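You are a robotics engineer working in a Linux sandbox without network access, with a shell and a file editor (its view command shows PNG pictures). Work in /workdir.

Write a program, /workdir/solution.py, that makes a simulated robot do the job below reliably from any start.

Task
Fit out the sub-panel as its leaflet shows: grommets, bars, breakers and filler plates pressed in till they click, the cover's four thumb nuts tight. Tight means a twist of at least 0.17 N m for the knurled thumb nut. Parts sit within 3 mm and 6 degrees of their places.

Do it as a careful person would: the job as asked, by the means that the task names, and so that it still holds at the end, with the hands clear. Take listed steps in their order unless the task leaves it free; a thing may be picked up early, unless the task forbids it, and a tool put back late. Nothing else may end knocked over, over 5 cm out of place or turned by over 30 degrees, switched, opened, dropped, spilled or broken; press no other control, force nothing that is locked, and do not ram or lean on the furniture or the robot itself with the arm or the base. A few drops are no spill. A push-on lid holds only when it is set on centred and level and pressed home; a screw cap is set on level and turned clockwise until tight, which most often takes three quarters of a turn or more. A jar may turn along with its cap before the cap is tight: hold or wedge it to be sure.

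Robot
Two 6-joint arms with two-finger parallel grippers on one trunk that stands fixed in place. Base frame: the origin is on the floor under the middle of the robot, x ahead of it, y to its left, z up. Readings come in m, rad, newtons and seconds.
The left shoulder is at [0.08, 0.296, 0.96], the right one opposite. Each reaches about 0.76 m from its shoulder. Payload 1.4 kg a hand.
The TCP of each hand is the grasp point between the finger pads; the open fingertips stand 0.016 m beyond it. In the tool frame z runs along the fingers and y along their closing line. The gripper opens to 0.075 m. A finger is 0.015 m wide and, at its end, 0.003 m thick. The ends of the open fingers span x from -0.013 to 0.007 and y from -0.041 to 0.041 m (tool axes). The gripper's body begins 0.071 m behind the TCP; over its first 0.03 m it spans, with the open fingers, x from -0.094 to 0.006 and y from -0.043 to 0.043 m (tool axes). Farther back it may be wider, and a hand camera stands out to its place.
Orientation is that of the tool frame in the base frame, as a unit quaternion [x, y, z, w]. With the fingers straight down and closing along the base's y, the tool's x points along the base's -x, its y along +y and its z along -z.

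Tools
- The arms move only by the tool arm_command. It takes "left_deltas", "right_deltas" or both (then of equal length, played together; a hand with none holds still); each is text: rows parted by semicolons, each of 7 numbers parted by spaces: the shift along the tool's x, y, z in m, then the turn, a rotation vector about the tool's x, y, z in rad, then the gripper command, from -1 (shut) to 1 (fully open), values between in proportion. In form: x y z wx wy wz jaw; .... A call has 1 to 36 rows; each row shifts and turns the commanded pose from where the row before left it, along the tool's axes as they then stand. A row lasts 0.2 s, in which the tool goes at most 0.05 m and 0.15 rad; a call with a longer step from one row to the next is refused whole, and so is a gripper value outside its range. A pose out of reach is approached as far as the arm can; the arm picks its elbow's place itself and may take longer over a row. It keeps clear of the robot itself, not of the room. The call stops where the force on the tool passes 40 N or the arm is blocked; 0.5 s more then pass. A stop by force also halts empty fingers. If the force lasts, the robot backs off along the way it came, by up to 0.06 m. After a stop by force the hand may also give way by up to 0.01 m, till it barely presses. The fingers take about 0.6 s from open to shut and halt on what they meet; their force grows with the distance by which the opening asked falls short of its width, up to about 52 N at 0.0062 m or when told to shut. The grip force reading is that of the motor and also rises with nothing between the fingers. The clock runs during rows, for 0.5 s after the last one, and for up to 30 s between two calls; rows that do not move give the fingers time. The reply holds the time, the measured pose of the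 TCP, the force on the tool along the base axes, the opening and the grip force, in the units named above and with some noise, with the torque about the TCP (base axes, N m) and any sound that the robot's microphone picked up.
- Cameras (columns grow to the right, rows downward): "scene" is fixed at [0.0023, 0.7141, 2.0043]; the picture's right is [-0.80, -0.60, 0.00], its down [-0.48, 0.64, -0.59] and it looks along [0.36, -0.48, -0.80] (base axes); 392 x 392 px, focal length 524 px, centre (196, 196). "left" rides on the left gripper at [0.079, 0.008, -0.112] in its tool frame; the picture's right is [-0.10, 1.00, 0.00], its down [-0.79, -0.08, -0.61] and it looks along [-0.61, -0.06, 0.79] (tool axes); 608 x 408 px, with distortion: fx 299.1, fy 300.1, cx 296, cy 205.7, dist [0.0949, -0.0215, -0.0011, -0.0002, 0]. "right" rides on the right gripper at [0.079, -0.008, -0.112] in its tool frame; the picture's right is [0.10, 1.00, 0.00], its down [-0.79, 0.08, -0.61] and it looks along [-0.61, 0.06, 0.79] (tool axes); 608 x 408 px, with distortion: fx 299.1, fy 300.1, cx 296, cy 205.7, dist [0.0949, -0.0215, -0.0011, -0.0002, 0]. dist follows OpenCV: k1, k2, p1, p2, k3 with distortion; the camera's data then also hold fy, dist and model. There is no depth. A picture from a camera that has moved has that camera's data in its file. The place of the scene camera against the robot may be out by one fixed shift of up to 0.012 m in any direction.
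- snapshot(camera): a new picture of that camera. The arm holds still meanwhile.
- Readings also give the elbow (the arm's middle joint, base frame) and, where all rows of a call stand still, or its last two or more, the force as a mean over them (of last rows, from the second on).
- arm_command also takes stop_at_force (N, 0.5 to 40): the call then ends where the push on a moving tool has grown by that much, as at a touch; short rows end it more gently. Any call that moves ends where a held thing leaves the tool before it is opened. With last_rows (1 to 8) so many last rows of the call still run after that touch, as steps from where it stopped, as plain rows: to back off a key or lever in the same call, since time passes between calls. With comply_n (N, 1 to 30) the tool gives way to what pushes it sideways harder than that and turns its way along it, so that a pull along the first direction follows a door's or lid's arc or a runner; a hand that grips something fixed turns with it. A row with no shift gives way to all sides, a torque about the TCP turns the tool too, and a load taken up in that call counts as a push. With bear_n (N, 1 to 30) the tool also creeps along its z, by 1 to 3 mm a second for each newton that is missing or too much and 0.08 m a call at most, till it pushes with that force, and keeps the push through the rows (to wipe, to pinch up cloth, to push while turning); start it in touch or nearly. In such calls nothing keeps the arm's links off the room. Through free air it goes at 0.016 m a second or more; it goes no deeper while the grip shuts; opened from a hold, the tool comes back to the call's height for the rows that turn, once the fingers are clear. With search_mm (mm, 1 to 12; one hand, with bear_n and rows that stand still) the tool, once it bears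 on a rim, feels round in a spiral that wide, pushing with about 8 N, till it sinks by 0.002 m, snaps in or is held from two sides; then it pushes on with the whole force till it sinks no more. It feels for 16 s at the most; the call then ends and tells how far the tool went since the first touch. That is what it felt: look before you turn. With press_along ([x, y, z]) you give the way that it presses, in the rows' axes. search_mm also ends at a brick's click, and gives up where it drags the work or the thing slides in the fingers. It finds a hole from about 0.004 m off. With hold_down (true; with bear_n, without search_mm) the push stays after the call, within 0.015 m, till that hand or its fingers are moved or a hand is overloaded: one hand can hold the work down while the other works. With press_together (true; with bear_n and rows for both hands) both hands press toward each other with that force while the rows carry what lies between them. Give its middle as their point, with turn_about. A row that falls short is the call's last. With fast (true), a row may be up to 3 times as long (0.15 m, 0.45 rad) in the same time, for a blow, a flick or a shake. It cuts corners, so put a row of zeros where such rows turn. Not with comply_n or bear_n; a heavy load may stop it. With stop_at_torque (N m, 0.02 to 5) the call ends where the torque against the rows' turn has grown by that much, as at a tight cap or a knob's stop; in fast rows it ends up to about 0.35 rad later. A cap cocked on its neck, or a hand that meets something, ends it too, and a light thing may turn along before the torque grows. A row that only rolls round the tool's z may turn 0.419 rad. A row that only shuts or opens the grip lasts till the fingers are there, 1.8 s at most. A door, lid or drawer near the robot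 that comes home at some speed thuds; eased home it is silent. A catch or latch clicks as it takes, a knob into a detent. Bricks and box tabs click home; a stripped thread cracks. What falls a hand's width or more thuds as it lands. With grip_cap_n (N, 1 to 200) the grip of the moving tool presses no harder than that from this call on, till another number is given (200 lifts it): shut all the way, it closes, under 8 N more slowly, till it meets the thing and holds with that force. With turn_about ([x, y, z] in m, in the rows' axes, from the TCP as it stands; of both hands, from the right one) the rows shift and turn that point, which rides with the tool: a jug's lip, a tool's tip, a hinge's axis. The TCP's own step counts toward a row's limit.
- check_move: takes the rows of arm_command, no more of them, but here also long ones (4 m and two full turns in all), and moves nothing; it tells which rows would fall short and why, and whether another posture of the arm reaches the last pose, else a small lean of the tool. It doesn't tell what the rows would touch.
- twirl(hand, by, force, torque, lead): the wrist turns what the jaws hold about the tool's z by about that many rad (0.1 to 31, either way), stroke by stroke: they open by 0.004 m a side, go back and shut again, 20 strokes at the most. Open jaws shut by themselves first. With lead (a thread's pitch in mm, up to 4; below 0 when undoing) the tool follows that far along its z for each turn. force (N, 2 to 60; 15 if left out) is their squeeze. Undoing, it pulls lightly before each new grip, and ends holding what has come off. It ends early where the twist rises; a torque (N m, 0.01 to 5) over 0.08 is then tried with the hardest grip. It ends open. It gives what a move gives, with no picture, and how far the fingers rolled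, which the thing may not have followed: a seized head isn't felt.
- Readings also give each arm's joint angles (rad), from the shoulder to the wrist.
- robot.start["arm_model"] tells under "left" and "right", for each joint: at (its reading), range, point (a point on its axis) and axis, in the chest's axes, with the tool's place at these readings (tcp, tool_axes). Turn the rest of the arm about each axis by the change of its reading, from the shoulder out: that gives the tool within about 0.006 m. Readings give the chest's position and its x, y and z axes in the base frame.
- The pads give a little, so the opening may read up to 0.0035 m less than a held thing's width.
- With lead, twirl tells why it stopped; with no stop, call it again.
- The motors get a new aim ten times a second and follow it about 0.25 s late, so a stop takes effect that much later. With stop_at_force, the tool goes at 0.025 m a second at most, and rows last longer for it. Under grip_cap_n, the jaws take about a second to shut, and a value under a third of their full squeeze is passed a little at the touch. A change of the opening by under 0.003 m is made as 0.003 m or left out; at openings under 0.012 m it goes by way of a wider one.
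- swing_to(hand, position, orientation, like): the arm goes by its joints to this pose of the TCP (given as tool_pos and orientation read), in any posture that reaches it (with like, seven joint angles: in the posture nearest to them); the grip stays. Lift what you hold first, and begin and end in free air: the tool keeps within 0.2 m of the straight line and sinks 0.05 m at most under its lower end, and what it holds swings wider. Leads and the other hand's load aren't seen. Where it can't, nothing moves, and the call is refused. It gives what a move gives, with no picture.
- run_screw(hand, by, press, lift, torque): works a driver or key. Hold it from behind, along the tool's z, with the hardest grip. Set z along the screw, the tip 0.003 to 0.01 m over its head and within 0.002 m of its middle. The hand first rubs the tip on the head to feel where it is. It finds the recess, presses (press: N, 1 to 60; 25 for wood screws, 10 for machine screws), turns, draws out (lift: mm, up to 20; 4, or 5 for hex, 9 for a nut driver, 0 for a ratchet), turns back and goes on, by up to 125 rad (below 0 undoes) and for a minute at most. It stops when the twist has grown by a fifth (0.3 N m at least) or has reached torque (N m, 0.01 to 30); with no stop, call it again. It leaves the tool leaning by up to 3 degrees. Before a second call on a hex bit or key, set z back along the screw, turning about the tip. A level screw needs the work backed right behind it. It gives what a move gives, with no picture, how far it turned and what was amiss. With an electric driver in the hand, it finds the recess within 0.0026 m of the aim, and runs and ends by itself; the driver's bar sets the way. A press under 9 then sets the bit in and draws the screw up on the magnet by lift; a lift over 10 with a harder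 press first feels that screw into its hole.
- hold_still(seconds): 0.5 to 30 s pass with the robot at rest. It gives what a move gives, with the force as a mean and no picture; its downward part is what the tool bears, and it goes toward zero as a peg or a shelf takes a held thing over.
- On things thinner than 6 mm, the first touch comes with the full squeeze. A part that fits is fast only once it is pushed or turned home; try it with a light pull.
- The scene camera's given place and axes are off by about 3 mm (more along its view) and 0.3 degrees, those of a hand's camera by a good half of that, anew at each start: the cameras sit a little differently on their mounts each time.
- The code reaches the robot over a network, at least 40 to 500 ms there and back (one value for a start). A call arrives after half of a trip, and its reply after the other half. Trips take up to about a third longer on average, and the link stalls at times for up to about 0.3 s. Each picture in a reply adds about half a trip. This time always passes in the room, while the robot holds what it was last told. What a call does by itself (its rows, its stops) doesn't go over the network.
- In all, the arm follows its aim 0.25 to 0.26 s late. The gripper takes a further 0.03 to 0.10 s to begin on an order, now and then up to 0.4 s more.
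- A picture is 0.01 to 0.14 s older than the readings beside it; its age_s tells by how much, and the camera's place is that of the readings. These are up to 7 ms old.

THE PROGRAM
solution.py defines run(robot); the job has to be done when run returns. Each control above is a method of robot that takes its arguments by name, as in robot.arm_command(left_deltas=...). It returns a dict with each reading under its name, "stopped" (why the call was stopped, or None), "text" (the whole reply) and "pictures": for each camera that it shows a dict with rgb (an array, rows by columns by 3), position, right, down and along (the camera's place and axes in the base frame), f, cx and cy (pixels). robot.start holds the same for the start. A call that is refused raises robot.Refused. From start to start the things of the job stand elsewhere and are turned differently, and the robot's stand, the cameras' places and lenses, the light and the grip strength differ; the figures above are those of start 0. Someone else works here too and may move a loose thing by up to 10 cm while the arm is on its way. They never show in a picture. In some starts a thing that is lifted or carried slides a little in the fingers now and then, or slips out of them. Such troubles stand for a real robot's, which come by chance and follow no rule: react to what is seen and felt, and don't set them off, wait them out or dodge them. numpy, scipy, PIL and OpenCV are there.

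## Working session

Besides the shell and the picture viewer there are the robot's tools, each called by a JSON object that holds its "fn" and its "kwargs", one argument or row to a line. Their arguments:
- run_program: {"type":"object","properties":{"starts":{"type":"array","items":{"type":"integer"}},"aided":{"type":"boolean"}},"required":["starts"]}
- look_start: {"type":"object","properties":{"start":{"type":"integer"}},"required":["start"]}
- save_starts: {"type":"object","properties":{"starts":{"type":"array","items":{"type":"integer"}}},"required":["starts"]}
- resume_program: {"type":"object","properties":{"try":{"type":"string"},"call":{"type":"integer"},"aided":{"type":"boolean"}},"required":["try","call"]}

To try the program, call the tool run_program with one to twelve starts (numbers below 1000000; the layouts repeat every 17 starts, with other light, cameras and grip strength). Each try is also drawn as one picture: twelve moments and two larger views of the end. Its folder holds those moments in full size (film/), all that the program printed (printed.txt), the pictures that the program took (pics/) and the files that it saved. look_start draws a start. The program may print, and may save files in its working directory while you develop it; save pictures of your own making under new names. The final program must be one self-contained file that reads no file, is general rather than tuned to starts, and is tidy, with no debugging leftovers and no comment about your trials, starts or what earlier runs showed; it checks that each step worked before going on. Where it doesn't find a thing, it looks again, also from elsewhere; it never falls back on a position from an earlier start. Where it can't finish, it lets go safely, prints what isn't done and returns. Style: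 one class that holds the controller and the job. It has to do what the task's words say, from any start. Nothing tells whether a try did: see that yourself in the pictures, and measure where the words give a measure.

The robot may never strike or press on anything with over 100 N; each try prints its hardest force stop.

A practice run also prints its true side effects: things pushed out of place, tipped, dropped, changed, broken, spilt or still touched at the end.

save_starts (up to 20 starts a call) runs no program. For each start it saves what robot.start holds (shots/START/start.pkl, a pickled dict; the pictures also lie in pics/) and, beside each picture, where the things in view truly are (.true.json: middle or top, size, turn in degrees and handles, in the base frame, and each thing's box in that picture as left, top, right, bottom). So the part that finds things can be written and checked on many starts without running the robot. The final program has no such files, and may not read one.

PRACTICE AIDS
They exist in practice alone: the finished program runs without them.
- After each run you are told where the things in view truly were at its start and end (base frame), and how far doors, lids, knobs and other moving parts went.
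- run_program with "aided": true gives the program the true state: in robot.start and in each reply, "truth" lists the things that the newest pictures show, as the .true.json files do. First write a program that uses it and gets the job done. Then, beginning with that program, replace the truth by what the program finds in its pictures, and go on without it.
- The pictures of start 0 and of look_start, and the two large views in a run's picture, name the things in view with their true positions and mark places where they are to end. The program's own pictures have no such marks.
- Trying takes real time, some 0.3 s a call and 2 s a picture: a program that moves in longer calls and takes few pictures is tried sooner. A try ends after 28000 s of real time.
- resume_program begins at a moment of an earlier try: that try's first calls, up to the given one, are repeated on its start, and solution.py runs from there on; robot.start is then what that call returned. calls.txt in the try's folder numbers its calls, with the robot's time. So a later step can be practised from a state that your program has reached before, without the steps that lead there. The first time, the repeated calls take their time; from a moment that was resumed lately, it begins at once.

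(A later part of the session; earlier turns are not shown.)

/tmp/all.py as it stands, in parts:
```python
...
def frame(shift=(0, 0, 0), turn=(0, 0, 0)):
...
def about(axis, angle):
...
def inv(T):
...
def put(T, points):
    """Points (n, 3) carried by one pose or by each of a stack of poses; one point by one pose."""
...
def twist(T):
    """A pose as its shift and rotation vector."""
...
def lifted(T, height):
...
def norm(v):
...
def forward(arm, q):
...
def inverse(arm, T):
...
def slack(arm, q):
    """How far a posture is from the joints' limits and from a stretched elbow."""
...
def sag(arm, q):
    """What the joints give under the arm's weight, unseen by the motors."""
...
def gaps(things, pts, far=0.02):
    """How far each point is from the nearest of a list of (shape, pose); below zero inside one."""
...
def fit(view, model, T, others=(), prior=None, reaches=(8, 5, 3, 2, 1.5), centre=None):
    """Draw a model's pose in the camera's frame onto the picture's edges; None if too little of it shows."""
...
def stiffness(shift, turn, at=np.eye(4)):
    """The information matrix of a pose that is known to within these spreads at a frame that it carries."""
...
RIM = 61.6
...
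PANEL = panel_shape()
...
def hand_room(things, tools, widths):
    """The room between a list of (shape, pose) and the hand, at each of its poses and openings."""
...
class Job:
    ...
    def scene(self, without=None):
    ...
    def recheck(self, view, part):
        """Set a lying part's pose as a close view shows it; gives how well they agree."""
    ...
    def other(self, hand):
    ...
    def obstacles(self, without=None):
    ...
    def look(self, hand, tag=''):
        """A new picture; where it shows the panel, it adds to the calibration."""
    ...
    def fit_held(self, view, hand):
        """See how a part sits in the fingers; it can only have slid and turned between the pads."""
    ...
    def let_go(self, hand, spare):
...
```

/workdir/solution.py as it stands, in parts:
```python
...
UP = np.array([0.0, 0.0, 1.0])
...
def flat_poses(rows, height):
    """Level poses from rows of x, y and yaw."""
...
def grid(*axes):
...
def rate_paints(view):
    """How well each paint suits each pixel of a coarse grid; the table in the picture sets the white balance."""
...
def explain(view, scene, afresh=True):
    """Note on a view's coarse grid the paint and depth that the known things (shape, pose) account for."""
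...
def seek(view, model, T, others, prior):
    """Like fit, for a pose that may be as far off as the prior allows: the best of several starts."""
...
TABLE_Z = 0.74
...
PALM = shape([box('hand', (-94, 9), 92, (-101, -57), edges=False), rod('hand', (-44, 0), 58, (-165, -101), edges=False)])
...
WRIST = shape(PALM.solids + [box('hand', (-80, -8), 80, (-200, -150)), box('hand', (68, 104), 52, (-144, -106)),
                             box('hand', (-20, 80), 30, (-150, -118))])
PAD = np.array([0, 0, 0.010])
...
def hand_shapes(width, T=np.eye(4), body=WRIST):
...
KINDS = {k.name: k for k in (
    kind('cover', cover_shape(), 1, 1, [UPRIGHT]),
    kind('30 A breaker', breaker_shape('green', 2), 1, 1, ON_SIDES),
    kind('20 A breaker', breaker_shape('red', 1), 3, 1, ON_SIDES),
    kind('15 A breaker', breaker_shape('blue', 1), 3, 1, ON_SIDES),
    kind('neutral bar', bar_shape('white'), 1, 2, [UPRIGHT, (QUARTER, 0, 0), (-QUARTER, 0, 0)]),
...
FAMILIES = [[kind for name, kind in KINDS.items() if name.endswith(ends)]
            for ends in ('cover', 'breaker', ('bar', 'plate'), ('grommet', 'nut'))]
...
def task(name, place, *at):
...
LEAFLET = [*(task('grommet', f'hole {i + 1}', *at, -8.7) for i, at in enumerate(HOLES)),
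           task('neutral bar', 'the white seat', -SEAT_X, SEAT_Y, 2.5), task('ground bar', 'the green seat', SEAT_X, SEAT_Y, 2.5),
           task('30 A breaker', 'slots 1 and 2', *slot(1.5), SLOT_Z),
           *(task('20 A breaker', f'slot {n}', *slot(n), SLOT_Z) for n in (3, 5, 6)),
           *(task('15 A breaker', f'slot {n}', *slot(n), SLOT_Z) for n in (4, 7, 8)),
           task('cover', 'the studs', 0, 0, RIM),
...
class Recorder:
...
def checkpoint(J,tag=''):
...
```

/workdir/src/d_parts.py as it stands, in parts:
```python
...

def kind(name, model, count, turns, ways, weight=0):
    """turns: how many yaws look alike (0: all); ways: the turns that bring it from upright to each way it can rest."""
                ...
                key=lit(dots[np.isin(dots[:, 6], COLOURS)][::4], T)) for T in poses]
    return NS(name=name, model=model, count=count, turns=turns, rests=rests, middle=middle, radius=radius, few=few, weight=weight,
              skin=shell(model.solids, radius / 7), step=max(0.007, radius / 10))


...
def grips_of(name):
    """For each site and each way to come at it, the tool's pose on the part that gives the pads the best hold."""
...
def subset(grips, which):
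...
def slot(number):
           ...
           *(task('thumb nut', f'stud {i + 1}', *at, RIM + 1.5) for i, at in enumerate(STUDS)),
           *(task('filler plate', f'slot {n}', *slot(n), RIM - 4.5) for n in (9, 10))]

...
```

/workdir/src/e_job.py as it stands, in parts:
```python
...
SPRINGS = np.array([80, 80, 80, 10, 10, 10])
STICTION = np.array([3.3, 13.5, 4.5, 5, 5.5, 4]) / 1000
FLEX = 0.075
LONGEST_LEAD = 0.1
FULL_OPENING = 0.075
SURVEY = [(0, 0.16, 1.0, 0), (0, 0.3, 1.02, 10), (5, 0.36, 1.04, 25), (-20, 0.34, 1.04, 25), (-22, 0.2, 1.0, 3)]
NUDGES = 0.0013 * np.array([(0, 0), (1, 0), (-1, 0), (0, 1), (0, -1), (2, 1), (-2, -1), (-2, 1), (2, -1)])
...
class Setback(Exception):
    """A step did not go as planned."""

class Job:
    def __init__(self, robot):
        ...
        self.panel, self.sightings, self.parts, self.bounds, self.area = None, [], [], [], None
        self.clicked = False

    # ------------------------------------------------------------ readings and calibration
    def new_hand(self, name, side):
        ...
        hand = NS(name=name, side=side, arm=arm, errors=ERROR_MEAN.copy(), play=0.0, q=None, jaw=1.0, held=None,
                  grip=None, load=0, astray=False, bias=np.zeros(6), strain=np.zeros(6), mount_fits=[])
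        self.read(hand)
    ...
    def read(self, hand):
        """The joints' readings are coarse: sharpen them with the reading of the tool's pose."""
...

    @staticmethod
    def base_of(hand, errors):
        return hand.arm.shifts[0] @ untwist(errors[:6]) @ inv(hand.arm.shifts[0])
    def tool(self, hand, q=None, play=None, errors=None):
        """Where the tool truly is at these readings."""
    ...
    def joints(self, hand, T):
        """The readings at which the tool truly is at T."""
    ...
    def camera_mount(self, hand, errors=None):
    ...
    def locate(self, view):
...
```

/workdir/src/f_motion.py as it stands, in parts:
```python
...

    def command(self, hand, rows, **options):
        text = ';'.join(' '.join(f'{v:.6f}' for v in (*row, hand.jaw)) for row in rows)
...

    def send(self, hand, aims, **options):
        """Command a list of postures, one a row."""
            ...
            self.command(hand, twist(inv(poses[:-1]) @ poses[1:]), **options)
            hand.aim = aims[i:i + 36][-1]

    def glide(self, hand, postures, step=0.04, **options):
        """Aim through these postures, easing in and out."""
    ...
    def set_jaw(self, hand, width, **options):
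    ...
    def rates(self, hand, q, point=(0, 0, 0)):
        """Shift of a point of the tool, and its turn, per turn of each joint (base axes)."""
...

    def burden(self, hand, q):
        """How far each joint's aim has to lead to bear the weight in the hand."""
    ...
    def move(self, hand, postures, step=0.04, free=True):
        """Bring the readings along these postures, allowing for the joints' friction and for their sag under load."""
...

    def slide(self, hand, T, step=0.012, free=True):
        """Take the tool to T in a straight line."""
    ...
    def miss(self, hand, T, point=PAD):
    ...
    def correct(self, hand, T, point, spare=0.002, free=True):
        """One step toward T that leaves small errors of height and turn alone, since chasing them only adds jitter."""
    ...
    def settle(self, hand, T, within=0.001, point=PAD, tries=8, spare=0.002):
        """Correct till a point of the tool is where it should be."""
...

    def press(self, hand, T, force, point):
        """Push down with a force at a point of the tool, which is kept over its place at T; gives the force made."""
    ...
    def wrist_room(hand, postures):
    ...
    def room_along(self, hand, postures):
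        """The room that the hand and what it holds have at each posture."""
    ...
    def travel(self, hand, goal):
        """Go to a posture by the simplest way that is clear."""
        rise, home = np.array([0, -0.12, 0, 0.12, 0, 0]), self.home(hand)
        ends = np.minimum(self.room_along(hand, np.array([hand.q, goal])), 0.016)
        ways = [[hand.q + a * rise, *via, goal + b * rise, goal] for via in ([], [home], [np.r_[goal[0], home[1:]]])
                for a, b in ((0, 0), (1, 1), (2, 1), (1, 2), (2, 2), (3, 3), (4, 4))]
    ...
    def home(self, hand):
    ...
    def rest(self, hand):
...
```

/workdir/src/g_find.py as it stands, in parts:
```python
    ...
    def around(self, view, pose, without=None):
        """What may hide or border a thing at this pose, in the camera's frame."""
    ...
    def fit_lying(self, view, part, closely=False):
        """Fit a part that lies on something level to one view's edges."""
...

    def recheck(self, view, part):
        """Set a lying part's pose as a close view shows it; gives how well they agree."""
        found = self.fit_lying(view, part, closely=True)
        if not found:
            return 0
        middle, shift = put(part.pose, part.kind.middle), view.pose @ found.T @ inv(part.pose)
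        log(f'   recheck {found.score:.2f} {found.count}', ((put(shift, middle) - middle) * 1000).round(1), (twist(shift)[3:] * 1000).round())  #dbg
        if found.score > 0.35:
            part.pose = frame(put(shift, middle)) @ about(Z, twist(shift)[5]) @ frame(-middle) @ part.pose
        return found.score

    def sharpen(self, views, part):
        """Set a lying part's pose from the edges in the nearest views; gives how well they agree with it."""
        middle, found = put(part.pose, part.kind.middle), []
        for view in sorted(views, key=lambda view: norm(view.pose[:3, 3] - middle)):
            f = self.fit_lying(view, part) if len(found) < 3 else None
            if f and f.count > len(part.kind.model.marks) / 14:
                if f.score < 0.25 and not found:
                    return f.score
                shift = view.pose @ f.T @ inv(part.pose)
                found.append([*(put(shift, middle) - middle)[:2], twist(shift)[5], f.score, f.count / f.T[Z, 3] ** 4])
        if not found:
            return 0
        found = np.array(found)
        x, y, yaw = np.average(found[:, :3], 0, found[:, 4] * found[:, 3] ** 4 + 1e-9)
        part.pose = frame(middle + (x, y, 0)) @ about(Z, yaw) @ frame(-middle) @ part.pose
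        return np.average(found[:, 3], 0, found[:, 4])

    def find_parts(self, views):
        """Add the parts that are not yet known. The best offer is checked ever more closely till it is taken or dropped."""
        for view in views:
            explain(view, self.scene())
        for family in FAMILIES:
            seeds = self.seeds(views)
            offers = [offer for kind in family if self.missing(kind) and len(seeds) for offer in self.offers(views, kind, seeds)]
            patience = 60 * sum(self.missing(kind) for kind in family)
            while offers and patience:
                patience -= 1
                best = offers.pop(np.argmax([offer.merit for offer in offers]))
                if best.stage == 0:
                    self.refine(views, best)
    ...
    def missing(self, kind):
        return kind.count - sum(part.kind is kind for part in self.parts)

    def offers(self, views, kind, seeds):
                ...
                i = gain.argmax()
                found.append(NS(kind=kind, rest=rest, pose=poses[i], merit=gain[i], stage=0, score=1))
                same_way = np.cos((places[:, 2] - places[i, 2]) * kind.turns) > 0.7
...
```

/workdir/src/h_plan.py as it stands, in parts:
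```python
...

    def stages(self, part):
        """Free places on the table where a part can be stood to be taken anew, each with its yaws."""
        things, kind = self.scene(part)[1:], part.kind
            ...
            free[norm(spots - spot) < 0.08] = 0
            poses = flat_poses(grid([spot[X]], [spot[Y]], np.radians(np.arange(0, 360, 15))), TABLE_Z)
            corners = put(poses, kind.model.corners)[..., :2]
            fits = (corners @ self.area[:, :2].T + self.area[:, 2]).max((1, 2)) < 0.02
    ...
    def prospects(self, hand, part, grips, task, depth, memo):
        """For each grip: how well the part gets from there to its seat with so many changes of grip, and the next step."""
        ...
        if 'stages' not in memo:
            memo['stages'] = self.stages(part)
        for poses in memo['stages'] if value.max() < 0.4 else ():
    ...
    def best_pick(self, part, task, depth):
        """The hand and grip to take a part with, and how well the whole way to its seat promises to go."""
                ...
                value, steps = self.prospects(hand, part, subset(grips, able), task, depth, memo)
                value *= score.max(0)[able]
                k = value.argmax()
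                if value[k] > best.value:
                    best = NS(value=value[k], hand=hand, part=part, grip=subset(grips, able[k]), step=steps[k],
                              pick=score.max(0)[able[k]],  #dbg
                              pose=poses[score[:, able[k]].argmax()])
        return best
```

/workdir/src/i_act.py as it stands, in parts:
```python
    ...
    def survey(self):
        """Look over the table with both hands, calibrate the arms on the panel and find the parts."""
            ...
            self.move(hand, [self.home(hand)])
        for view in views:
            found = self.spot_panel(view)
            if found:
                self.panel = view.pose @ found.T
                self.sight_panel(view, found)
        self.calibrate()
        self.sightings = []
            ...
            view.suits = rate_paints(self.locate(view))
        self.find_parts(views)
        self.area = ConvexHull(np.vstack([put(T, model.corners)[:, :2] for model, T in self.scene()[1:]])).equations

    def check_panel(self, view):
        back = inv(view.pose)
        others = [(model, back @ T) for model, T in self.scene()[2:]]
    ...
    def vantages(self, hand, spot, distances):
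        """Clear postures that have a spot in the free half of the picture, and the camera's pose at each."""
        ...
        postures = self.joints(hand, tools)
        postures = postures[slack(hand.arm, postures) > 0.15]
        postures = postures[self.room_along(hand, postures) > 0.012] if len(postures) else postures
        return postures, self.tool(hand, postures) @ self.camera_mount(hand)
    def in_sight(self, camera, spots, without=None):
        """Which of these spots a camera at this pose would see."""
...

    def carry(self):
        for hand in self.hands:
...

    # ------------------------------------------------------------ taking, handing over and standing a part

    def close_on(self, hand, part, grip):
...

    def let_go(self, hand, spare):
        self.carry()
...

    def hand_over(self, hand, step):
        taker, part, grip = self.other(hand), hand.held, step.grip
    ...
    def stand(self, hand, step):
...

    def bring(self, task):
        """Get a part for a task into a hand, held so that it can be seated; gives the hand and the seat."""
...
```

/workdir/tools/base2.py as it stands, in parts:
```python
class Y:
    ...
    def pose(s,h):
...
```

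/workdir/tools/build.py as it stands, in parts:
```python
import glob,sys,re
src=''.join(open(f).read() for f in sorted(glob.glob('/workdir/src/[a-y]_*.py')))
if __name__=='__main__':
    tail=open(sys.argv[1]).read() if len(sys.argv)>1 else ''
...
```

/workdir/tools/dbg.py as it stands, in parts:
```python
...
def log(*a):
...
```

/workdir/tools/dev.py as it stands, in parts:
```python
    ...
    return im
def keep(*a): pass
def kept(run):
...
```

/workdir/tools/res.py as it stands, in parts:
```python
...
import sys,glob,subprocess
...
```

```bash
cd /workdir; cp -r src src_bak_0440; python3 - <<'EOF'
import re
def sub(f,a,b,n=1):
    s=open(f).read(); assert a in s,(f,a); open(f,'w').write(s.replace(a,b,n))
d='src/d_parts.py'
sub(d,"def kind(name, model, count, turns, ways, weight=0):","def kind(name, model, count, turns, ways):")
sub(d," few=few, weight=weight,"," few=few,")
sub(d,"*slot(n), RIM - 4.5)","*slot(n), RIM - 6)")
e='src/e_job.py'
sub(e,"grip=None, load=0, astray","grip=None, astray")
sub(e,"LONGEST_LEAD = 0.1\n","TIGHT = 0.26\n")
sub(e,"        self.clicked = False\n","        self.clicked, self.random, self.mishaps = False, np.random.default_rng(0), 0\n")
f='src/f_motion.py'
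s=open(f).read()
a=s.index("    def burden("); b=s.index("    def slide(")
s=s[:a]+'''    def move(self, hand, postures, step=0.04, free=True, **options):
        """Bring the readings along these postures, allowing for the joints' friction; in free air, learn their sag."""
        knots = np.vstack([hand.q - hand.strain, postures])
        way, friction = np.tanh(np.diff(knots, axis=0) / 0.0015), self.friction(hand, knots[-1])
        hand.strain = np.zeros(6)
        self.glide(hand, knots + hand.bias + friction * np.vstack([way[:1], way]), step, **options)
        if free:
            lag = hand.aim - hand.q
            hand.bias += 0.5 * (lag - friction * way[-1] - hand.bias) * (np.abs(knots[-1] - knots[-2]) > 0.0015)
            hand.bias = hand.bias.clip(lag - friction - 0.004, lag + friction + 0.004).clip(-0.025, 0.025)

'''+s[b:]
a=s.index("    def press("); b=s.index("    @staticmethod\n    def wrist_room")
s=s[:a]+'''    def press(self, hand, T, forces, point):
        """Push straight down with these forces, one a row, at a point of the tool that is kept over its place at T."""
        q = self.joints(hand, lifted(T, self.miss(hand, T, point)[Z]))
        push = -np.outer(forces, self.rates(hand, q, point)[Z] / SPRINGS)
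        aims = q + hand.bias + (1 + FLEX) * push + self.friction(hand, q) * np.tanh(push / 0.004)
        self.glide(hand, aims[:1], 0.012) if len(aims) == 1 else self.send(hand, aims)
        hand.strain = FLEX * push[-1]

    def regain(self, hand, rise=0.0):
        """After a halt the commanded pose is not known exactly: command one outright."""
        T = lifted(forward(hand.arm, hand.q + hand.bias), rise)
        if slack(hand.arm, inverse(hand.arm, T)) < 0.02:
            T = forward(hand.arm, hand.q + 0.1 * (self.home(hand) - hand.q))
        try:
            self.hear(self.robot.swing_to(hand=hand.name, position=T[:3, 3].tolist(), like=self.reading[hand.name + '_joint angles'],
                                          orientation=Rotation.from_matrix(T[:3, :3]).as_quat().tolist()))
        except self.robot.Refused as refusal:
            log('   regain refused', refusal)  #dbg
            return
        hand.astray = bool(self.reading['stopped'])
        hand.aim = hand.q + hand.bias if hand.astray else inverse(hand.arm, T)
        log('   regain', ((hand.aim - hand.q) * 1000).round(), self.reading['stopped'])  #dbg

'''+s[b:]
a=s.index("    def command("); b=s.index("    def send(")
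s=s[:a]+'''    def hear(self, reply):
        self.reading = reply
        self.clicked |= 'snap' in reply.get('heard', '')
        for hand in self.hands:
            self.read(hand)
        odd = {k: v for k, v in self.reading.items() if not k.startswith(('left_', 'right_', 'chest', 'left joints', 'right joints')) and k not in ('time', 'text', 'pictures', 'truth') and v}  #dbg
        if odd: log('   reply:', odd)  #dbg

    def command(self, hand, rows, **options):
        text = ';'.join(' '.join(f'{v:.6f}' for v in (*row, hand.jaw)) for row in rows)
        self.hear(self.robot.arm_command(**{hand.name + '_deltas': text}, **options))
        short = [text for key, text in self.reading.items() if 'out of reach' in key]
        if self.reading['stopped'] or short:
            hand.aim, hand.astray, hand.strain = hand.q + hand.bias, True, np.zeros(6)
            raise Setback(self.reading['stopped'] or short[0])

'''+s[b:]
s=s.replace('''        """Go to a posture by the simplest way that is clear."""
''','''        """Go to a posture by the simplest way that is clear."""
        if hand.astray:
            self.regain(hand)
''')
open(f,'w').write(s)
EOF
cat > src/j_seat.py <<'EOF'

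    # ------------------------------------------------------------ seating a part

    def seen_pose(self, view, thing, pose, at, spread):
        """Where a view shows a fixed thing (None: the panel), judged at one place on it."""
        back = inv(view.pose)
        others = [(model, back @ T) for model, T in self.scene(thing)[1 if thing else 2:]]
        found = fit(view, thing.kind.model if thing else PANEL, back @ pose, others, stiffness(spread, 0.004, at), (5, 3, 2, 1.5))
        if found: log(f'   local {found.score:.2f} {found.count}', (twist(inv(pose @ at) @ view.pose @ found.T @ at) * 1000).round(1))  #dbg
        return view.pose @ found.T if found and found.score > 0.45 and found.count > 80 else pose

    def sight_seat(self, hand, seat):
        """Look at the held part and at its seat (given on the panel); gives the tool's pose that would seat it."""
        view = self.look(hand, 'hover')
        if not self.fit_held(view, hand):
            raise Setback('the part does not show in the fingers')
        panel = self.seen_pose(view, None, self.panel, seat, 0.001)
        for cover in self.parts if hand.held.kind.name == 'filler plate' else ():
            if cover.kind.name == 'cover':
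                at = inv(cover.pose) @ self.panel @ seat
                shift = put(inv(panel) @ self.seen_pose(view, cover, cover.pose, at, 0.0015), at[:3, 3]) - seat[:3, 3]
                seat = frame(shift * (0.3, 1, 0)) @ seat
        return panel @ seat @ hand.grip.tool

    def hover(self, hand, seat):
        """Bring the held part as near over its seat as it can go untouched; gives the tool's pose that would seat it."""
        part, heights, sides = hand.held, np.arange(0.11, 0.011, -0.002), np.outer((0, 0.003, -0.003), self.panel[:3, X])
        poses = lifted(frame(sides)[:, None] @ self.panel @ seat, heights)
        room = gaps(self.scene(part)[1:], put(poses, part.kind.skin)).min(-1)
        clear = np.cumprod(room > 0.004, 1).sum(1)
        side = np.argmax(clear + (3, 0, 0))
        high, low = heights[clear[0] - 1] + 0.003, heights[clear[side] - 1]
        self.rest(self.other(hand))
        self.travel(hand, self.joints(hand, lifted(self.panel @ seat @ hand.grip.tool, high + 0.02)))
        for step in range(2):
            T = self.sight_seat(hand, seat)
            for height in (high, low)[:1 + step * bool(side)]:
                goal = lifted(frame(sides[side]) @ T, height)
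                self.slide(hand, goal)
                self.settle(hand, goal, 0.001, self.foot(hand))
        return T

    @staticmethod
    def foot(hand):
        return inv(hand.grip.tool)[:3, 3]

    def lower(self, hand, T):
        """Let the held part down over its place till a light push sinks it no more; gives its height."""
        point = self.foot(hand)
        lowest, stalls = self.miss(hand, T, point)[Z], 0
        trace = []  #dbg
        while stalls < 4 and lowest > -0.006:
            if stalls < 2:
                self.correct(hand, lifted(T, self.miss(hand, T, point)[Z] - 0.003 - 0.002 * stalls), point, 0, False)
            else:
                self.press(hand, T, [1.5 * (stalls - 1)], point)
            height = self.miss(hand, T, point)[Z]
            lowest, stalls = (height, 0) if height < lowest - 0.001 else (lowest, stalls + 1)
            trace.append(('*' if stalls > 2 else '') + ' '.join(map(str, (self.panel[:3, :3].T @ self.miss(hand, T, point) * 1000).round(1))) + ' |')  #dbg
        log('   down', len(trace), *trace[-7:])  #dbg
        return min(lowest, self.miss(hand, T, point)[Z])

    def enter(self, hand, seat, depth):
        """Feel the held part into its seat; yields the tool's pose each time that it sinks to within a depth of it."""
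        T = self.hover(hand, seat)
        for count, nudge in enumerate(NUDGES):
            if count:
                self.settle(hand, lifted(T, max(self.miss(hand, T, self.foot(hand))[Z], 0.003) + 0.005), 0.002, self.foot(hand))
                T = self.sight_seat(hand, seat)
            aim = frame(self.panel[:3, :2] @ nudge) @ T
            self.settle(hand, lifted(aim, self.miss(hand, T, self.foot(hand))[Z]), 0.0008, self.foot(hand), spare=0.003)
            if self.lower(hand, aim) < depth:
                yield frame(self.miss(hand, aim, self.foot(hand)) * (1, 1, 0)) @ aim
        self.slide(hand, lifted(self.tool(hand), 0.03))

    def leave(self, hand, pose, spare):
        part = hand.held
        self.let_go(hand, spare)
        part.pose, part.fitted = pose, True
        self.slide(hand, lifted(self.tool(hand), 0.05))
        return part

    def push_home(self, hand, seat):
        """Press the held part into its seat, ever harder till it clicks."""
        self.clicked = False
        for count, T in enumerate(self.enter(hand, seat, 0.0035)):
            for force in range(12, 37, 6):
                try:
                    self.press(hand, T, force * np.r_[np.linspace(0.1, 1, 10), 1, 1, 1, np.linspace(0.85, 0, 7)], self.foot(hand))
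                except Setback:
                    self.check_hold(hand)
                    self.regain(hand)
                log(f'   thrust {force}', (self.panel[:3, :3].T @ self.miss(hand, T, self.foot(hand)) * 1000).round(1), np.degrees(twist(inv(self.panel @ seat) @ self.tool(hand) @ inv(hand.grip.tool))[3:]).round(1), self.clicked)  #dbg
                if self.clicked:
                    self.leave(hand, self.panel @ seat, 0.006)
                    return True
            if count == 2:
                self.slide(hand, lifted(self.tool(hand), 0.05))
                break
        return False

    def lay_cover(self, hand, seat):
        for _ in self.enter(hand, seat, 0.0045):
            cover = self.leave(hand, self.panel @ seat, 0.012)
            self.recheck(self.look(hand, 'laid'), cover)
            return True
        return False

    def start_nut(self, hand, seat):
        for _ in self.enter(hand, seat, 0.01):
            self.leave(hand, self.panel @ seat, 0.012)
            return True
        return False

    # ------------------------------------------------------------ winding a nut down

    def best_arc(self, nut):
        """The hand, and its poses in steps of 3 degrees clockwise, that turn a nut the farthest in one stroke."""
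        grips, best = grips_of(nut.kind.name), NS(value=0)
        tools = lifted((nut.pose @ about(Z, np.radians(np.arange(0, -720, -3))))[:, None] @ grips.tool, 0.001)
        for hand in self.hands:
            postures = self.joints(hand, tools[:120])
            free = slack(hand.arm, postures) > 0.08
            free[free] = np.minimum(hand_room(self.obstacles(nut), tools[:120][free], np.full(free.sum(), 0.038)),
                                    self.wrist_room(hand, postures[free])) > 0.0015
            run = np.zeros(len(grips.tool), int)
            for i, row in enumerate(np.vstack([free, free])):
                run = (run + 1) * row
                value = np.minimum(run, 80) * grips.worth * -tools[0, :, Z, Z]
                k = value.argmax()
                if value[k] > best.value:
                    best = NS(value=value[k], hand=hand, tools=tools[i + 1 - min(run[k], 80):i + 1, k], grip=subset(grips, k))
        if best.value < 3:
            raise Setback('no hand can turn the nut')
        return best

    def grip_nut(self, hand, T, point, squeeze):
        self.settle(hand, T, 0.0012, point, tries=5)
        self.set_jaw(hand, 0, grip_cap_n=squeeze)
        log(f'   nut gripped {hand.width * 1000:.1f}')  #dbg
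        if abs(hand.width - 0.023) > 0.003:
            raise Setback('the nut is not between the fingers')

    def tighten(self, hand, tools):
        """Twist in small steps; gives the greatest twist, as both the wrist's lag and the reading show it."""
        most, trace = 0, []
        for T in tools[1:12]:
            self.move(hand, [self.joints(hand, T)], free=False)
            lag = (hand.aim - hand.q - hand.bias - STICTION)[5] * SPRINGS[5] / -T[Z, Z]
            most = max(most, min(lag, hand.moment[Z]))
            trace.append(f'{lag:.2f}/{hand.moment[Z]:.2f}')  #dbg
            if most > TIGHT:
                break
        log('   tighten', *trace)  #dbg
        return most

    def wind(self, nut):
        """Turn a nut down its stud stroke by stroke, till it takes the full twist."""
        arc = self.best_arc(nut)
        hand, point, turns, snug = arc.hand, inv(arc.grip.tool)[:3, 3], 0, False
        log(f'   arc {hand.name} {len(arc.tools) * 3} lean {np.degrees(np.arccos(-arc.tools[0, Z, Z])):.0f}')  #dbg
        self.rest(self.other(hand))
        hand.jaw = 2 * 0.038 / FULL_OPENING - 1
        self.travel(hand, self.joints(hand, lifted(arc.tools[0], 0.04)))
        at = inv(self.panel) @ nut.pose
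        tools = frame(put(self.seen_pose(self.look(hand, 'nut'), None, self.panel, at, 0.001), at[:3, 3]) - nut.pose[:3, 3]) @ arc.tools
        self.settle(hand, lifted(tools[0], 0.02), 0.002, point)
        self.slide(hand, tools[0])
        while turns < 10:
            self.grip_nut(hand, tools[0], point, 200 if snug else 35)
            if snug:
                tight, snug = self.tighten(hand, tools) > TIGHT, False
                turns += 0.1
            else:
                try:
                    self.move(hand, self.joints(hand, tools[1:]), free=False, stop_at_torque=0.14)
                except Setback:
                    snug = True
                log(f'   stroke {turns:.1f}', hand.moment, ((hand.aim - hand.q) * 1000).round(), (self.miss(hand, tools[0], point) * 1000).round(1))  #dbg
                tight, turns = False, turns + 0.02
            done = norm(twist(inv(tools) @ self.tool(hand))[:, 3:]).argmin()
            turns, snug = turns + done / 120, snug or turns > 7 and done > 12
            self.set_jaw(hand, 0.038, grip_cap_n=200)
            if hand.astray:
                self.regain(hand)
            if tight:
                break
            self.move(hand, self.joints(hand, tools[done::-1]))
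        self.slide(hand, lifted(self.tool(hand), 0.05))
        log(f'   wound {turns:.1f}', tight)  #dbg
        return tight
EOF
```

```text
(no output)
```

```bash
cd /workdir; python3 - <<'EOF'
def sub(f,a,b,n=1):
    s=open(f).read(); assert a in s,(f,a); open(f,'w').write(s.replace(a,b,n))
def cut(f,a,b,new):
    s=open(f).read(); i=s.index(a); j=s.index(b,i+1) if b else len(s); open(f,'w').write(s[:i]+new+s[j:])
g='src/g_find.py'
cut(g,"    def recheck(","    def sharpen(",'''    def recheck(self, view, part):
        """Set a lying part's pose as a close view shows it; gives how well they agree, or None if too little of it shows."""
        found = self.fit_lying(view, part)
        if found and found.score < 0.6:
            found = self.fit_lying(view, part, closely=True)
        if not found or found.count < len(part.kind.model.marks) / 14:
            return None
        middle, shift = put(part.pose, part.kind.middle), view.pose @ found.T @ inv(part.pose)
        log(f'   recheck {part.kind.name} {found.score:.2f} {found.count}/{len(part.kind.model.marks)}', ((put(shift, middle) - middle) * 1000).round(1), (twist(shift)[3:] * 1000).round())  #dbg
        if found.score > 0.35:
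            part.pose = frame(put(shift, middle)) @ about(Z, twist(shift)[5]) @ frame(-middle) @ part.pose
        return found.score

    def identify(self, view, part):
        """Tell by its colours whether a part is another of the same form or lies end for end; True if it was mistaken."""
        options = [(kind, part.pose @ about(Z, turn)) for kind in KINDS.values() for turn in (0, np.pi)[:1 + (kind.turns == 1)]
                   if np.allclose(kind.model.corners, part.kind.model.corners)]
        if len(options) == 1:
            return False
        view.suits, merits = rate_paints(view), []
        for kind, pose in options:
            explain(view, self.scene(part)[2:] + [(kind.model, pose)])
            merits.append(np.take_along_axis(view.suits, view.paint[..., None], 2)[view.depth > 0].sum())
        known = next(i for i, (kind, _) in enumerate(options) if kind is part.kind)
        merits = np.array(merits) - merits[known]
        log('   identify', part.kind.name, merits.round())  #dbg
        if merits.max() > 40:
            part.kind, part.pose = options[merits.argmax()]
        return merits.max() > 40

    def loose(self):
        return [part for part in self.parts if not part.fitted and not any(part is hand.held for hand in self.hands)]

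    def forget(self, part):
        log('FORGET', part.kind.name, put(part.pose, part.kind.middle).round(3))  #dbg
        self.parts = [other for other in self.parts if other is not part]

    def review(self, view, target):
        """Check a part and its neighbours against a new view; True if they lie as was thought."""
        same = True
        for part in self.loose():
            if gaps([(part.kind.model, part.pose)], put(target.pose, target.kind.few[:, :3]), 0.07).min() < 0.06:
                score = self.recheck(view, part)
                if score is not None and score < 0.3 or part is target and not score:
                    self.forget(part)
                    same = False
        return same

''')
sub(g,"        return kind.count - sum(part.kind is kind for part in self.parts)","        return max(0, kind.count - sum(part.kind is kind for part in self.parts))")
sub(g,"merit=gain[i], stage=0, score=1))","merit=gain[i], stage=0, score=1, fitted=False))")
sub(g,"""        for view in views:
            explain(view, self.scene())
        for family in FAMILIES:
            seeds = self.seeds(views)
""","""        for view in views:
            view.suits = rate_paints(self.locate(view))
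            explain(view, self.scene())
        for family in FAMILIES:
            seeds = self.seeds(views)
""")
i='src/i_act.py'
sub(i,"""        for view in views:
            view.suits = rate_paints(self.locate(view))
        self.find_parts(views)
""","""        self.find_parts(views)
        for _ in range(2):
            if any(map(self.missing, KINDS.values())):
                self.search(4, views=views)
""")
cut(i,"    def carry(","    # ------------------------------------------------------------ taking",'''    def search(self, count, near=None, views=None):
        """Look for the parts that are not known, about a spot or all over, wherever the given views show the least."""
        log('SEARCH', count, near, [k.name for k in KINDS.values() if self.missing(k)])  #dbg
        spots = put(self.panel, grid(np.arange(-0.54, 0.55, 0.02), np.arange(-0.24, 0.21, 0.02), [-0.012]))
        reach = np.min([norm((spots - hand.arm.links[0])[:, :2]) for hand in self.hands], 0)
        spots = spots[(gaps(self.scene()[1:], spots) > 0.008) & (reach < 0.76) & (spots[:, X] > 0.18)]
        need = np.ones(len(spots)) if near is None else np.exp(-(norm((spots - near)[:, :2]) / 0.12) ** 2)
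        views = [] if views is None else views

        def shown(camera, spots):
            return self.in_sight(camera, spots) * (0.28 / norm(spots - camera[:3, 3])).clip(0, 0.9) ** 2

        for view in views:
            need *= 1 - shown(view.pose, spots)
        for _ in range(count):
            spot = spots[self.random.choice(len(spots), p=need ** 4 / (need ** 4).sum())]
            some = spots[self.random.choice(len(spots), 150, p=need ** 2 / (need ** 2).sum())]
            options = [(hand, *option) for hand in self.hands if not hand.held
                       for option in zip(*self.vantages(hand, spot, (0.14, 0.22, 0.3)))]
            options = [options[i] for i in self.random.permutation(len(options))[:60]]
            if options:
                hand, posture, _ = max(options, key=lambda option: shown(option[2], some).sum())
                self.rest(self.other(hand))
                hand.jaw = -1
                self.travel(hand, posture)
                views.append(self.look(hand, 'search'))
                need *= 1 - shown(views[-1].pose, spots)
            need *= 1 - 0.5 * (norm(spots - spot) < 0.04)
        self.find_parts(views)

    def carry(self):
        for hand in self.hands:
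            if hand.held:
                hand.held.pose = self.tool(hand) @ inv(hand.grip.tool)

    def fit_held(self, view, hand):
        """See how a part sits in the fingers; it can only have slid and turned between the pads."""
        part, mount, best = hand.held, self.camera_mount(hand), None
        others = hand_shapes(hand.width, inv(mount), PALM) + self.around(view, part.pose, part)
        for shift, turn in ((0.003, 0.07), (0.007, 0.25)):
            prior = stiffness((shift, 0.0004, shift), (0.01, turn, 0.01), hand.grip.tool @ frame(PAD))
            found = seek(view, part.kind.model, inv(hand.grip.tool @ mount), others, prior)
            if found:  #dbg
                log(f'   held {found.score:.2f} {found.count}', (twist(inv(hand.grip.tool @ frame(PAD)) @ inv(mount @ found.T) @ frame(PAD)) * 1000).round(1))  #dbg
            if found and found.score > (best.score + 0.08 if best else 0.3):
                best = found
            if best and best.score > 0.5:
                break
        if best:
            hand.grip.tool = inv(mount @ best.T)
            self.carry()
        return bool(best)

''')
sub(i,"        postures = postures[slack(hand.arm, postures) > 0.15]\n","        high = put(tools, np.vstack([WRIST.corners, PAD]))[..., Z].min(1) > TABLE_Z + 0.1\n        postures = postures[high & (slack(hand.arm, postures) > 0.15)]\n")
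cut(i,"    def let_go(","    def hand_over(",'''    def check_hold(self, hand):
        if hand.held and hand.width < hand.grip.width - 0.006:
            self.forget(hand.held)
            hand.held, self.lost = None, self.tool(hand)[:3, 3]
            raise Setback('the part has left the fingers')

    def let_go(self, hand, spare):
        self.carry()
        hand.held = None
        self.set_jaw(hand, hand.grip.width + spare)

    def pick(self, plan):
        """Check a part by eye and take it, unless it turns out to lie otherwise than was planned for."""
        hand, part, grip = plan.hand, plan.part, plan.grip
        part.pose, hand.jaw = plan.pose, min(1, 2 * (grip.width + 0.01) / FULL_OPENING - 1)
        self.rest(self.other(hand))
        tools = part.pose @ grip.tool @ frame(np.outer((0.06, 0.04, 0.02, 0), -UP))
        postures = self.joints(hand, lifted(tools, (TABLE_Z + 0.105 - tools[:, Z, 3]).clip(0.02 * np.arange(4), 0.1)))
        self.travel(hand, postures[np.minimum(slack(hand.arm, postures) / 10, self.room_along(hand, postures)).clip(-1, 0.012).argmax()])
        view, spot = self.look(hand, 'pick'), put(part.pose, part.kind.middle)
        if not self.review(view, part):
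            return self.search(2, spot, [view])
        if self.identify(view, part) or self.ease(hand, part.pose[None], subset(grip, None), self.obstacles(part)) < 0.5 * plan.ease:
            return
        T = part.pose @ grip.tool
        above = lifted(T, put(part.pose, part.kind.model.corners)[:, Z].max() + 0.011 - put(T, PAD)[Z])
        self.travel(hand, self.joints(hand, lifted(above, 0.015)))
        self.slide(hand, above)
        self.settle(hand, above, 0.0015)
        self.slide(hand, T)
        self.settle(hand, T, 0.0013, tries=4)
        if not self.close_on(hand, part, grip):
            self.set_jaw(hand, grip.width + 0.01)
            self.slide(hand, lifted(T, 0.05))
            self.forget(part)
            self.lost = spot
            raise Setback('the fingers missed the part')
        self.slide(hand, lifted(T, 0.05))
        self.fit_held(self.look(hand, 'held'), hand)

''')
sub(i,"""        part = hand.held
        self.let_go(hand, 0.01)
        part.pose = flat_poses(twist(part.pose)[[0, 1, 5]], TABLE_Z)
""","""        part = hand.held
        self.let_go(hand, 0.01)
        part.pose = frame((put(part.pose, part.kind.middle) - put(step.pose, part.kind.middle)) * (1, 1, 0)) @ step.pose
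""")
cut(i,"    def bring(",None,'''    def put_down(self, hand):
        """Lay the held part on any free place, or else let it go close over the table's front."""
        part = hand.held
        poses = np.concatenate([np.zeros((0, 4, 4))] + [poses for rest in part.kind.rests for poses in self.stages(part, rest)])
        score = self.ease(hand, poses, subset(hand.grip, None), self.obstacles(part))
        if not score.any():
            raise Setback('there is no place to lay the part')
        self.stand(hand, NS(pose=poses[score.argmax()]))

    def holder(self):
        return next((hand for hand in self.hands if hand.held), None)

    def choose(self, task):
        """The best way to pick up a part for a task, with as few changes of grip as will do; None if there is none."""
        parts, plan = [part for part in self.loose() if part.kind is task.kind], NS(value=0)
        for depth in range(3):
            plan = max([plan] + [self.best_pick(part, task, depth) for part in parts], key=lambda plan: plan.value)
            if plan.value > 0.3 * 0.4 ** depth:
                break
        if plan.value: log(f'pick {task.kind.name} {plan.hand.name} depth {depth} value {plan.value:.2f} then {plan.step.how}', put(plan.pose, task.kind.middle).round(3))  #dbg
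        return plan if plan.value else None

    def bring(self, task):
        """Get a part for a task into a hand, held so that it can be seated; gives the hand and the seat."""
        for _ in range(10):
            hand = self.holder()
            if hand is None:
                plan = self.choose(task)
                if plan is None:
                    raise NoWay(f'no {task.kind.name} within reach')
                self.pick(plan)
                continue
            memo = {}
            for depth in range(3):
                (value,), (step,) = self.prospects(hand, hand.held, subset(hand.grip, None), task, depth, memo)
                if value > 0.2 * 0.4 ** depth:
                    break
            log(f'{step.how} {hand.name} depth {depth} value {value:.2f}')  #dbg
            if not value:
                self.put_down(hand)
            elif step.how == 'seat':
                return hand, inv(self.panel) @ step.pose
            else:
                self.hand_over(hand, step) if step.how == 'hand over' else self.stand(hand, step)
        raise Setback('the part was not brought to its seat')
''')
h='src/h_plan.py'
sub(h,'''    def stages(self, part):
        """Free places on the table where a part can be stood to be taken anew, each with its yaws."""''','''    def stages(self, part, rest):
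        """Free places on the table where a part can be laid thus to be taken anew, each with its yaws."""''')
sub(h,"np.radians(np.arange(0, 360, 15))), TABLE_Z)\n","np.radians(np.arange(0, 360, 15))), TABLE_Z) @ rest.pose\n")
sub(h,"memo['stages'] = self.stages(part)","memo['stages'] = self.stages(part, part.kind.rests[0])")
sub(h,"""step=steps[k],
                              pick=score.max(0)[able[k]],  #dbg
""","""step=steps[k],
                              ease=score.max(0)[able[k]] / grips.worth[able[k]],
""")
sub(h,"                value *= score.max(0)[able]\n","                value *= score.max(0)[able] * self.random.uniform(0.7 ** self.mishaps, 1, len(able))\n")
e='src/e_job.py'
sub(e,'''class Job:''','''class NoWay(Setback):
    """No part is known that could be brought to its seat."""


class Job:''')
sub(e,"self.clicked, self.random, self.mishaps = False, np.random.default_rng(0), 0","self.clicked, self.random, self.mishaps, self.lost = False, np.random.default_rng(0), 0, None")
f='src/f_motion.py'
sub(f,"""            raise Setback(self.reading['stopped'] or short[0])
""","""            raise Setback(self.reading['stopped'] or short[0])
""")
sub(f,"""            hand.aim = aims[i:i + 36][-1]
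""","""            hand.aim = aims[i:i + 36][-1]
            self.check_hold(hand)
""")
EOF
cat > src/k_run.py <<'EOF'

    # ------------------------------------------------------------ the job

    def recover(self):
        """After a setback: get the hands free and under control, and look for what was lost."""
        for hand in self.hands:
            try:
                self.check_hold(hand)
            except Setback:
                pass
            if hand.astray:
                self.regain(hand, 0.01)
        if all(hand.held for hand in self.hands):
            self.let_go(self.hands[0], 0.012)
            self.slide(self.hands[0], self.tool(self.hands[0]) @ frame((0, 0, -0.06)))
        if self.lost is not None:
            spot, self.lost = self.lost, None
            self.search(3, spot)

    def step(self, task):
        """One try at a step of the leaflet; True if it is done."""
        nut = next((part for part in self.parts if part.fitted and norm((part.pose - self.panel @ task.seat)[:3, 3]) < 0.005), None)
        if task.kind.name == 'thumb nut' and nut:
            return self.wind(nut)
        hand, seat = self.bring(task)
        checkpoint(self, 'brought')  #dbg
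        if task.kind.name == 'thumb nut':
            return self.start_nut(hand, seat) and self.step(task)
        return self.lay_cover(hand, seat) if task.kind.name == 'cover' else self.push_home(hand, seat)

    def do(self, task):
        """Try a step of the leaflet in ever more different ways; True if it is done."""
        trouble = None
        for self.mishaps in range(7):
            try:
                if self.mishaps:
                    self.recover()
                if isinstance(trouble, NoWay):
                    if self.mishaps > 1:
                        self.parts = [part for part in self.parts if part.fitted]
                    self.search(8 if self.mishaps == 1 else 12)
                if self.holder() and self.mishaps in (2, 5):
                    self.put_down(self.holder())
                trouble = None
                if self.step(task):
                    return True
                log('FAILED', task.place)  #dbg
            except (Setback, self.robot.Refused) as setback:
                log('SETBACK', task.place, setback)  #dbg
                trouble = setback
        return False
EOF
cat > tools/x3.py <<'EOF'
import traceback
def trial(robot,tasks,J=None):
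    if J is None: J=Job(Recorder(robot)); J.survey()
    bad=[]
    for i in tasks:
        tk=LEAFLET[i]
        checkpoint(J,'task %d'%i)
        t=_time.process_time(); ok=J.do(tk); log('RESULT',i,tk.kind.name,tk.place,ok,'tries',J.mishaps+1,'cpu %.0f'%(_time.process_time()-t))
        if not ok:
            bad.append(i)
            if len(bad)>1 or i==12: break
            try:
                J.recover()
                if J.holder(): J.put_down(J.holder())
            except Setback: break
    for h in J.hands: J.rest(h)
    checkpoint(J,'end'); print('undone',bad)
EOF
cat tools/x3.py > /tmp/x.py; cat >> /tmp/x.py <<'EOF'
def run(robot): trial(robot,range(19))
EOF
cp /tmp/x.py tools/full.py
sed -i 's/^def keep(\*a): pass/def keep(*a): pass\ndef checkpoint(*a): pass/' tools/dev.py
python3 tools/build.py tools/full.py; python3 -c "
import ast;ast.parse(open('solution.py').read())"; python3 -m pyflakes solution.py 2>/dev/null | head; cat tools/t1.py | head -30
```

```text
from dev import *
def survey(s):
    st,log,mv=pickle.load(open(f'/workdir/data/s{s}/log.pkl','rb')); J=Job(NS(start=st)); V=[]
    for h in J.hands:
        v=J.view_of(h,st['pictures'][h.name]); J.fit_mount(v)
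    for r in log:
        if r['cam']=='scene': continue
        J.reading=r['last']; h=J.hands[r['cam']=='right']; J.read(h); v=J.view_of(h,r['pictures'][h.name]); v.truth=r['truth']; V.append(v)
    return J,V
if __name__=='__main__':
  print(len(PANEL_DOTS))
  for s in range(int(sys.argv[1]),17,2):
    t=time.time(); J,V=survey(s); out=''
    for v in V:
        f=J.spot_panel(v)
        out+=' %d'%(f.score*100) if f else ' -'
        if f:
            if J.panel is None: J.panel=v.pose@f.T
            J.sight_panel(v,f); v.f_=f
    if J.panel is None: print(s,'none'); continue
    J.calibrate(); out+=' ||'; J.sightings=[]
    for v in V:
        J.locate(v); f=fit(v,PANEL,inv(v.pose)@J.panel); ok=f and f.score>0.45 and f.count>250; out+=' %d'%(f.score*100) if f and f.count>250 else ' -'
        if ok: J.sight_panel(v,f)
    J.calibrate(); pickle.dump((J.panel,[h.errors for h in J.hands]),open(f'/workdir/data/cal_s{s}.pkl','wb'))
    print(s,'| %.1fs'%(time.time()-t),twist(J.panel)[[0,1,5]].round(3),'rms',J.misses.std().round(2),[len(h.mount_fits) for h in J.hands])
    if 0: print('     ',(h.errors[:3]*1000).round(1),np.degrees(h.errors[3:12]).round(1),(h.errors[12:15]*1000).round(1))
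    print('    ',*[np.degrees(h.errors[[3,4,7,8,9,10,11]]).round(1) for h in J.hands])
```

```bash
cd /workdir; cat > /tmp/e4.py <<'EOF'
def go(robot,J):
    J.random,J.mishaps,J.lost=np.random.default_rng(0),0,None
    for p in J.parts:
        p.fitted=hasattr(p,'task')
        if p.fitted: p.pose=J.panel@p.task.seat
    log([(p.kind.name,p.fitted) for p in J.parts])
    trial(robot,[14,17,18],J)
EOF
python3 tools/res.py 023_start6 308 /tmp/e4.py
```

```text
(no output)
```

{"fn": "resume_program", "kwargs": {
  "try": "023_start6",
  "call": 308
}}

```text
start 6: the program ran to its end; ended at 1068 s after 456 calls; force stops 0; side effects: none; picture: runs/031_start6/film.png
truly, at the start (base frame, m): panel cover middle [0.368, -0.357, 0.751], turned 13.0 degrees; cable grommet middle [0.32, 0.493, 0.75], turned 137.0 degrees; cable grommet middle [0.289, -0.171, 0.75], turned 81.0 degrees; cable grommet middle [0.204, 0.077, 0.75], turned -67.0 degrees; neutral bar middle [0.323, 0.344, 0.748], turned 103.0 degrees; ground bar middle [0.421, 0.469, 0.748], turned 134.0 degrees; twenty amp breaker middle [0.506, 0.194, 0.777], turned -121.0 degrees; fifteen amp breaker middle [0.482, 0.257, 0.777], turned -95.0 degrees; fifteen amp breaker middle [0.527, 0.34, 0.752], turned -112.0 degrees; twenty amp breaker middle [0.529, 0.443, 0.752], turned -160.0 degrees; fifteen amp breaker middle [0.242, 0.015, 0.752], turned 56.0 degrees; twenty amp breaker middle [0.285, 0.192, 0.752], turned 32.0 degrees; thirty amp breaker middle [0.408, 0.349, 0.766], turned 82.0 degrees; knurled thumb nut middle [0.287, -0.036, 0.747], turned 99.0 degrees; knurled thumb nut middle [0.202, -0.048, 0.747], turned -14.0 degrees; knurled thumb nut middle [0.256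, 0.101, 0.747], turned 64.0 degrees
truly, at the end (base frame, m): panel cover middle [0.421, -0.031, 0.835], turned -90.0 degrees; cable grommet middle [0.32, 0.493, 0.75], turned 137.0 degrees; cable grommet middle [0.289, -0.171, 0.75], turned 81.0 degrees; cable grommet middle [0.204, 0.077, 0.75], turned -67.0 degrees; neutral bar middle [0.323, 0.344, 0.748], turned 103.0 degrees; ground bar middle [0.421, 0.469, 0.748], turned 134.0 degrees; twenty amp breaker middle [0.438, 0.036, 0.81], turned -89.0 degrees; fifteen amp breaker middle [0.474, 0.219, 0.752], turned -114.0 degrees; fifteen amp breaker middle [0.527, 0.34, 0.752], turned -112.0 degrees; twenty amp breaker middle [0.529, 0.443, 0.752], turned -160.0 degrees; fifteen amp breaker middle [0.242, 0.015, 0.752], turned 56.0 degrees; twenty amp breaker middle [0.285, 0.192, 0.752], turned 32.0 degrees; thirty amp breaker middle [0.438, 0.075, 0.81], turned -90.0 degrees; knurled thumb nut middle [0.287, -0.036, 0.747], turned 99.0 degrees; knurled thumb nut middle [0.202, -0.048, 0.747], turned -14.0 degrees; knurled thumb nut middle [0.256, 0.101, 0.747], turned 64.0 degrees
undone []
```

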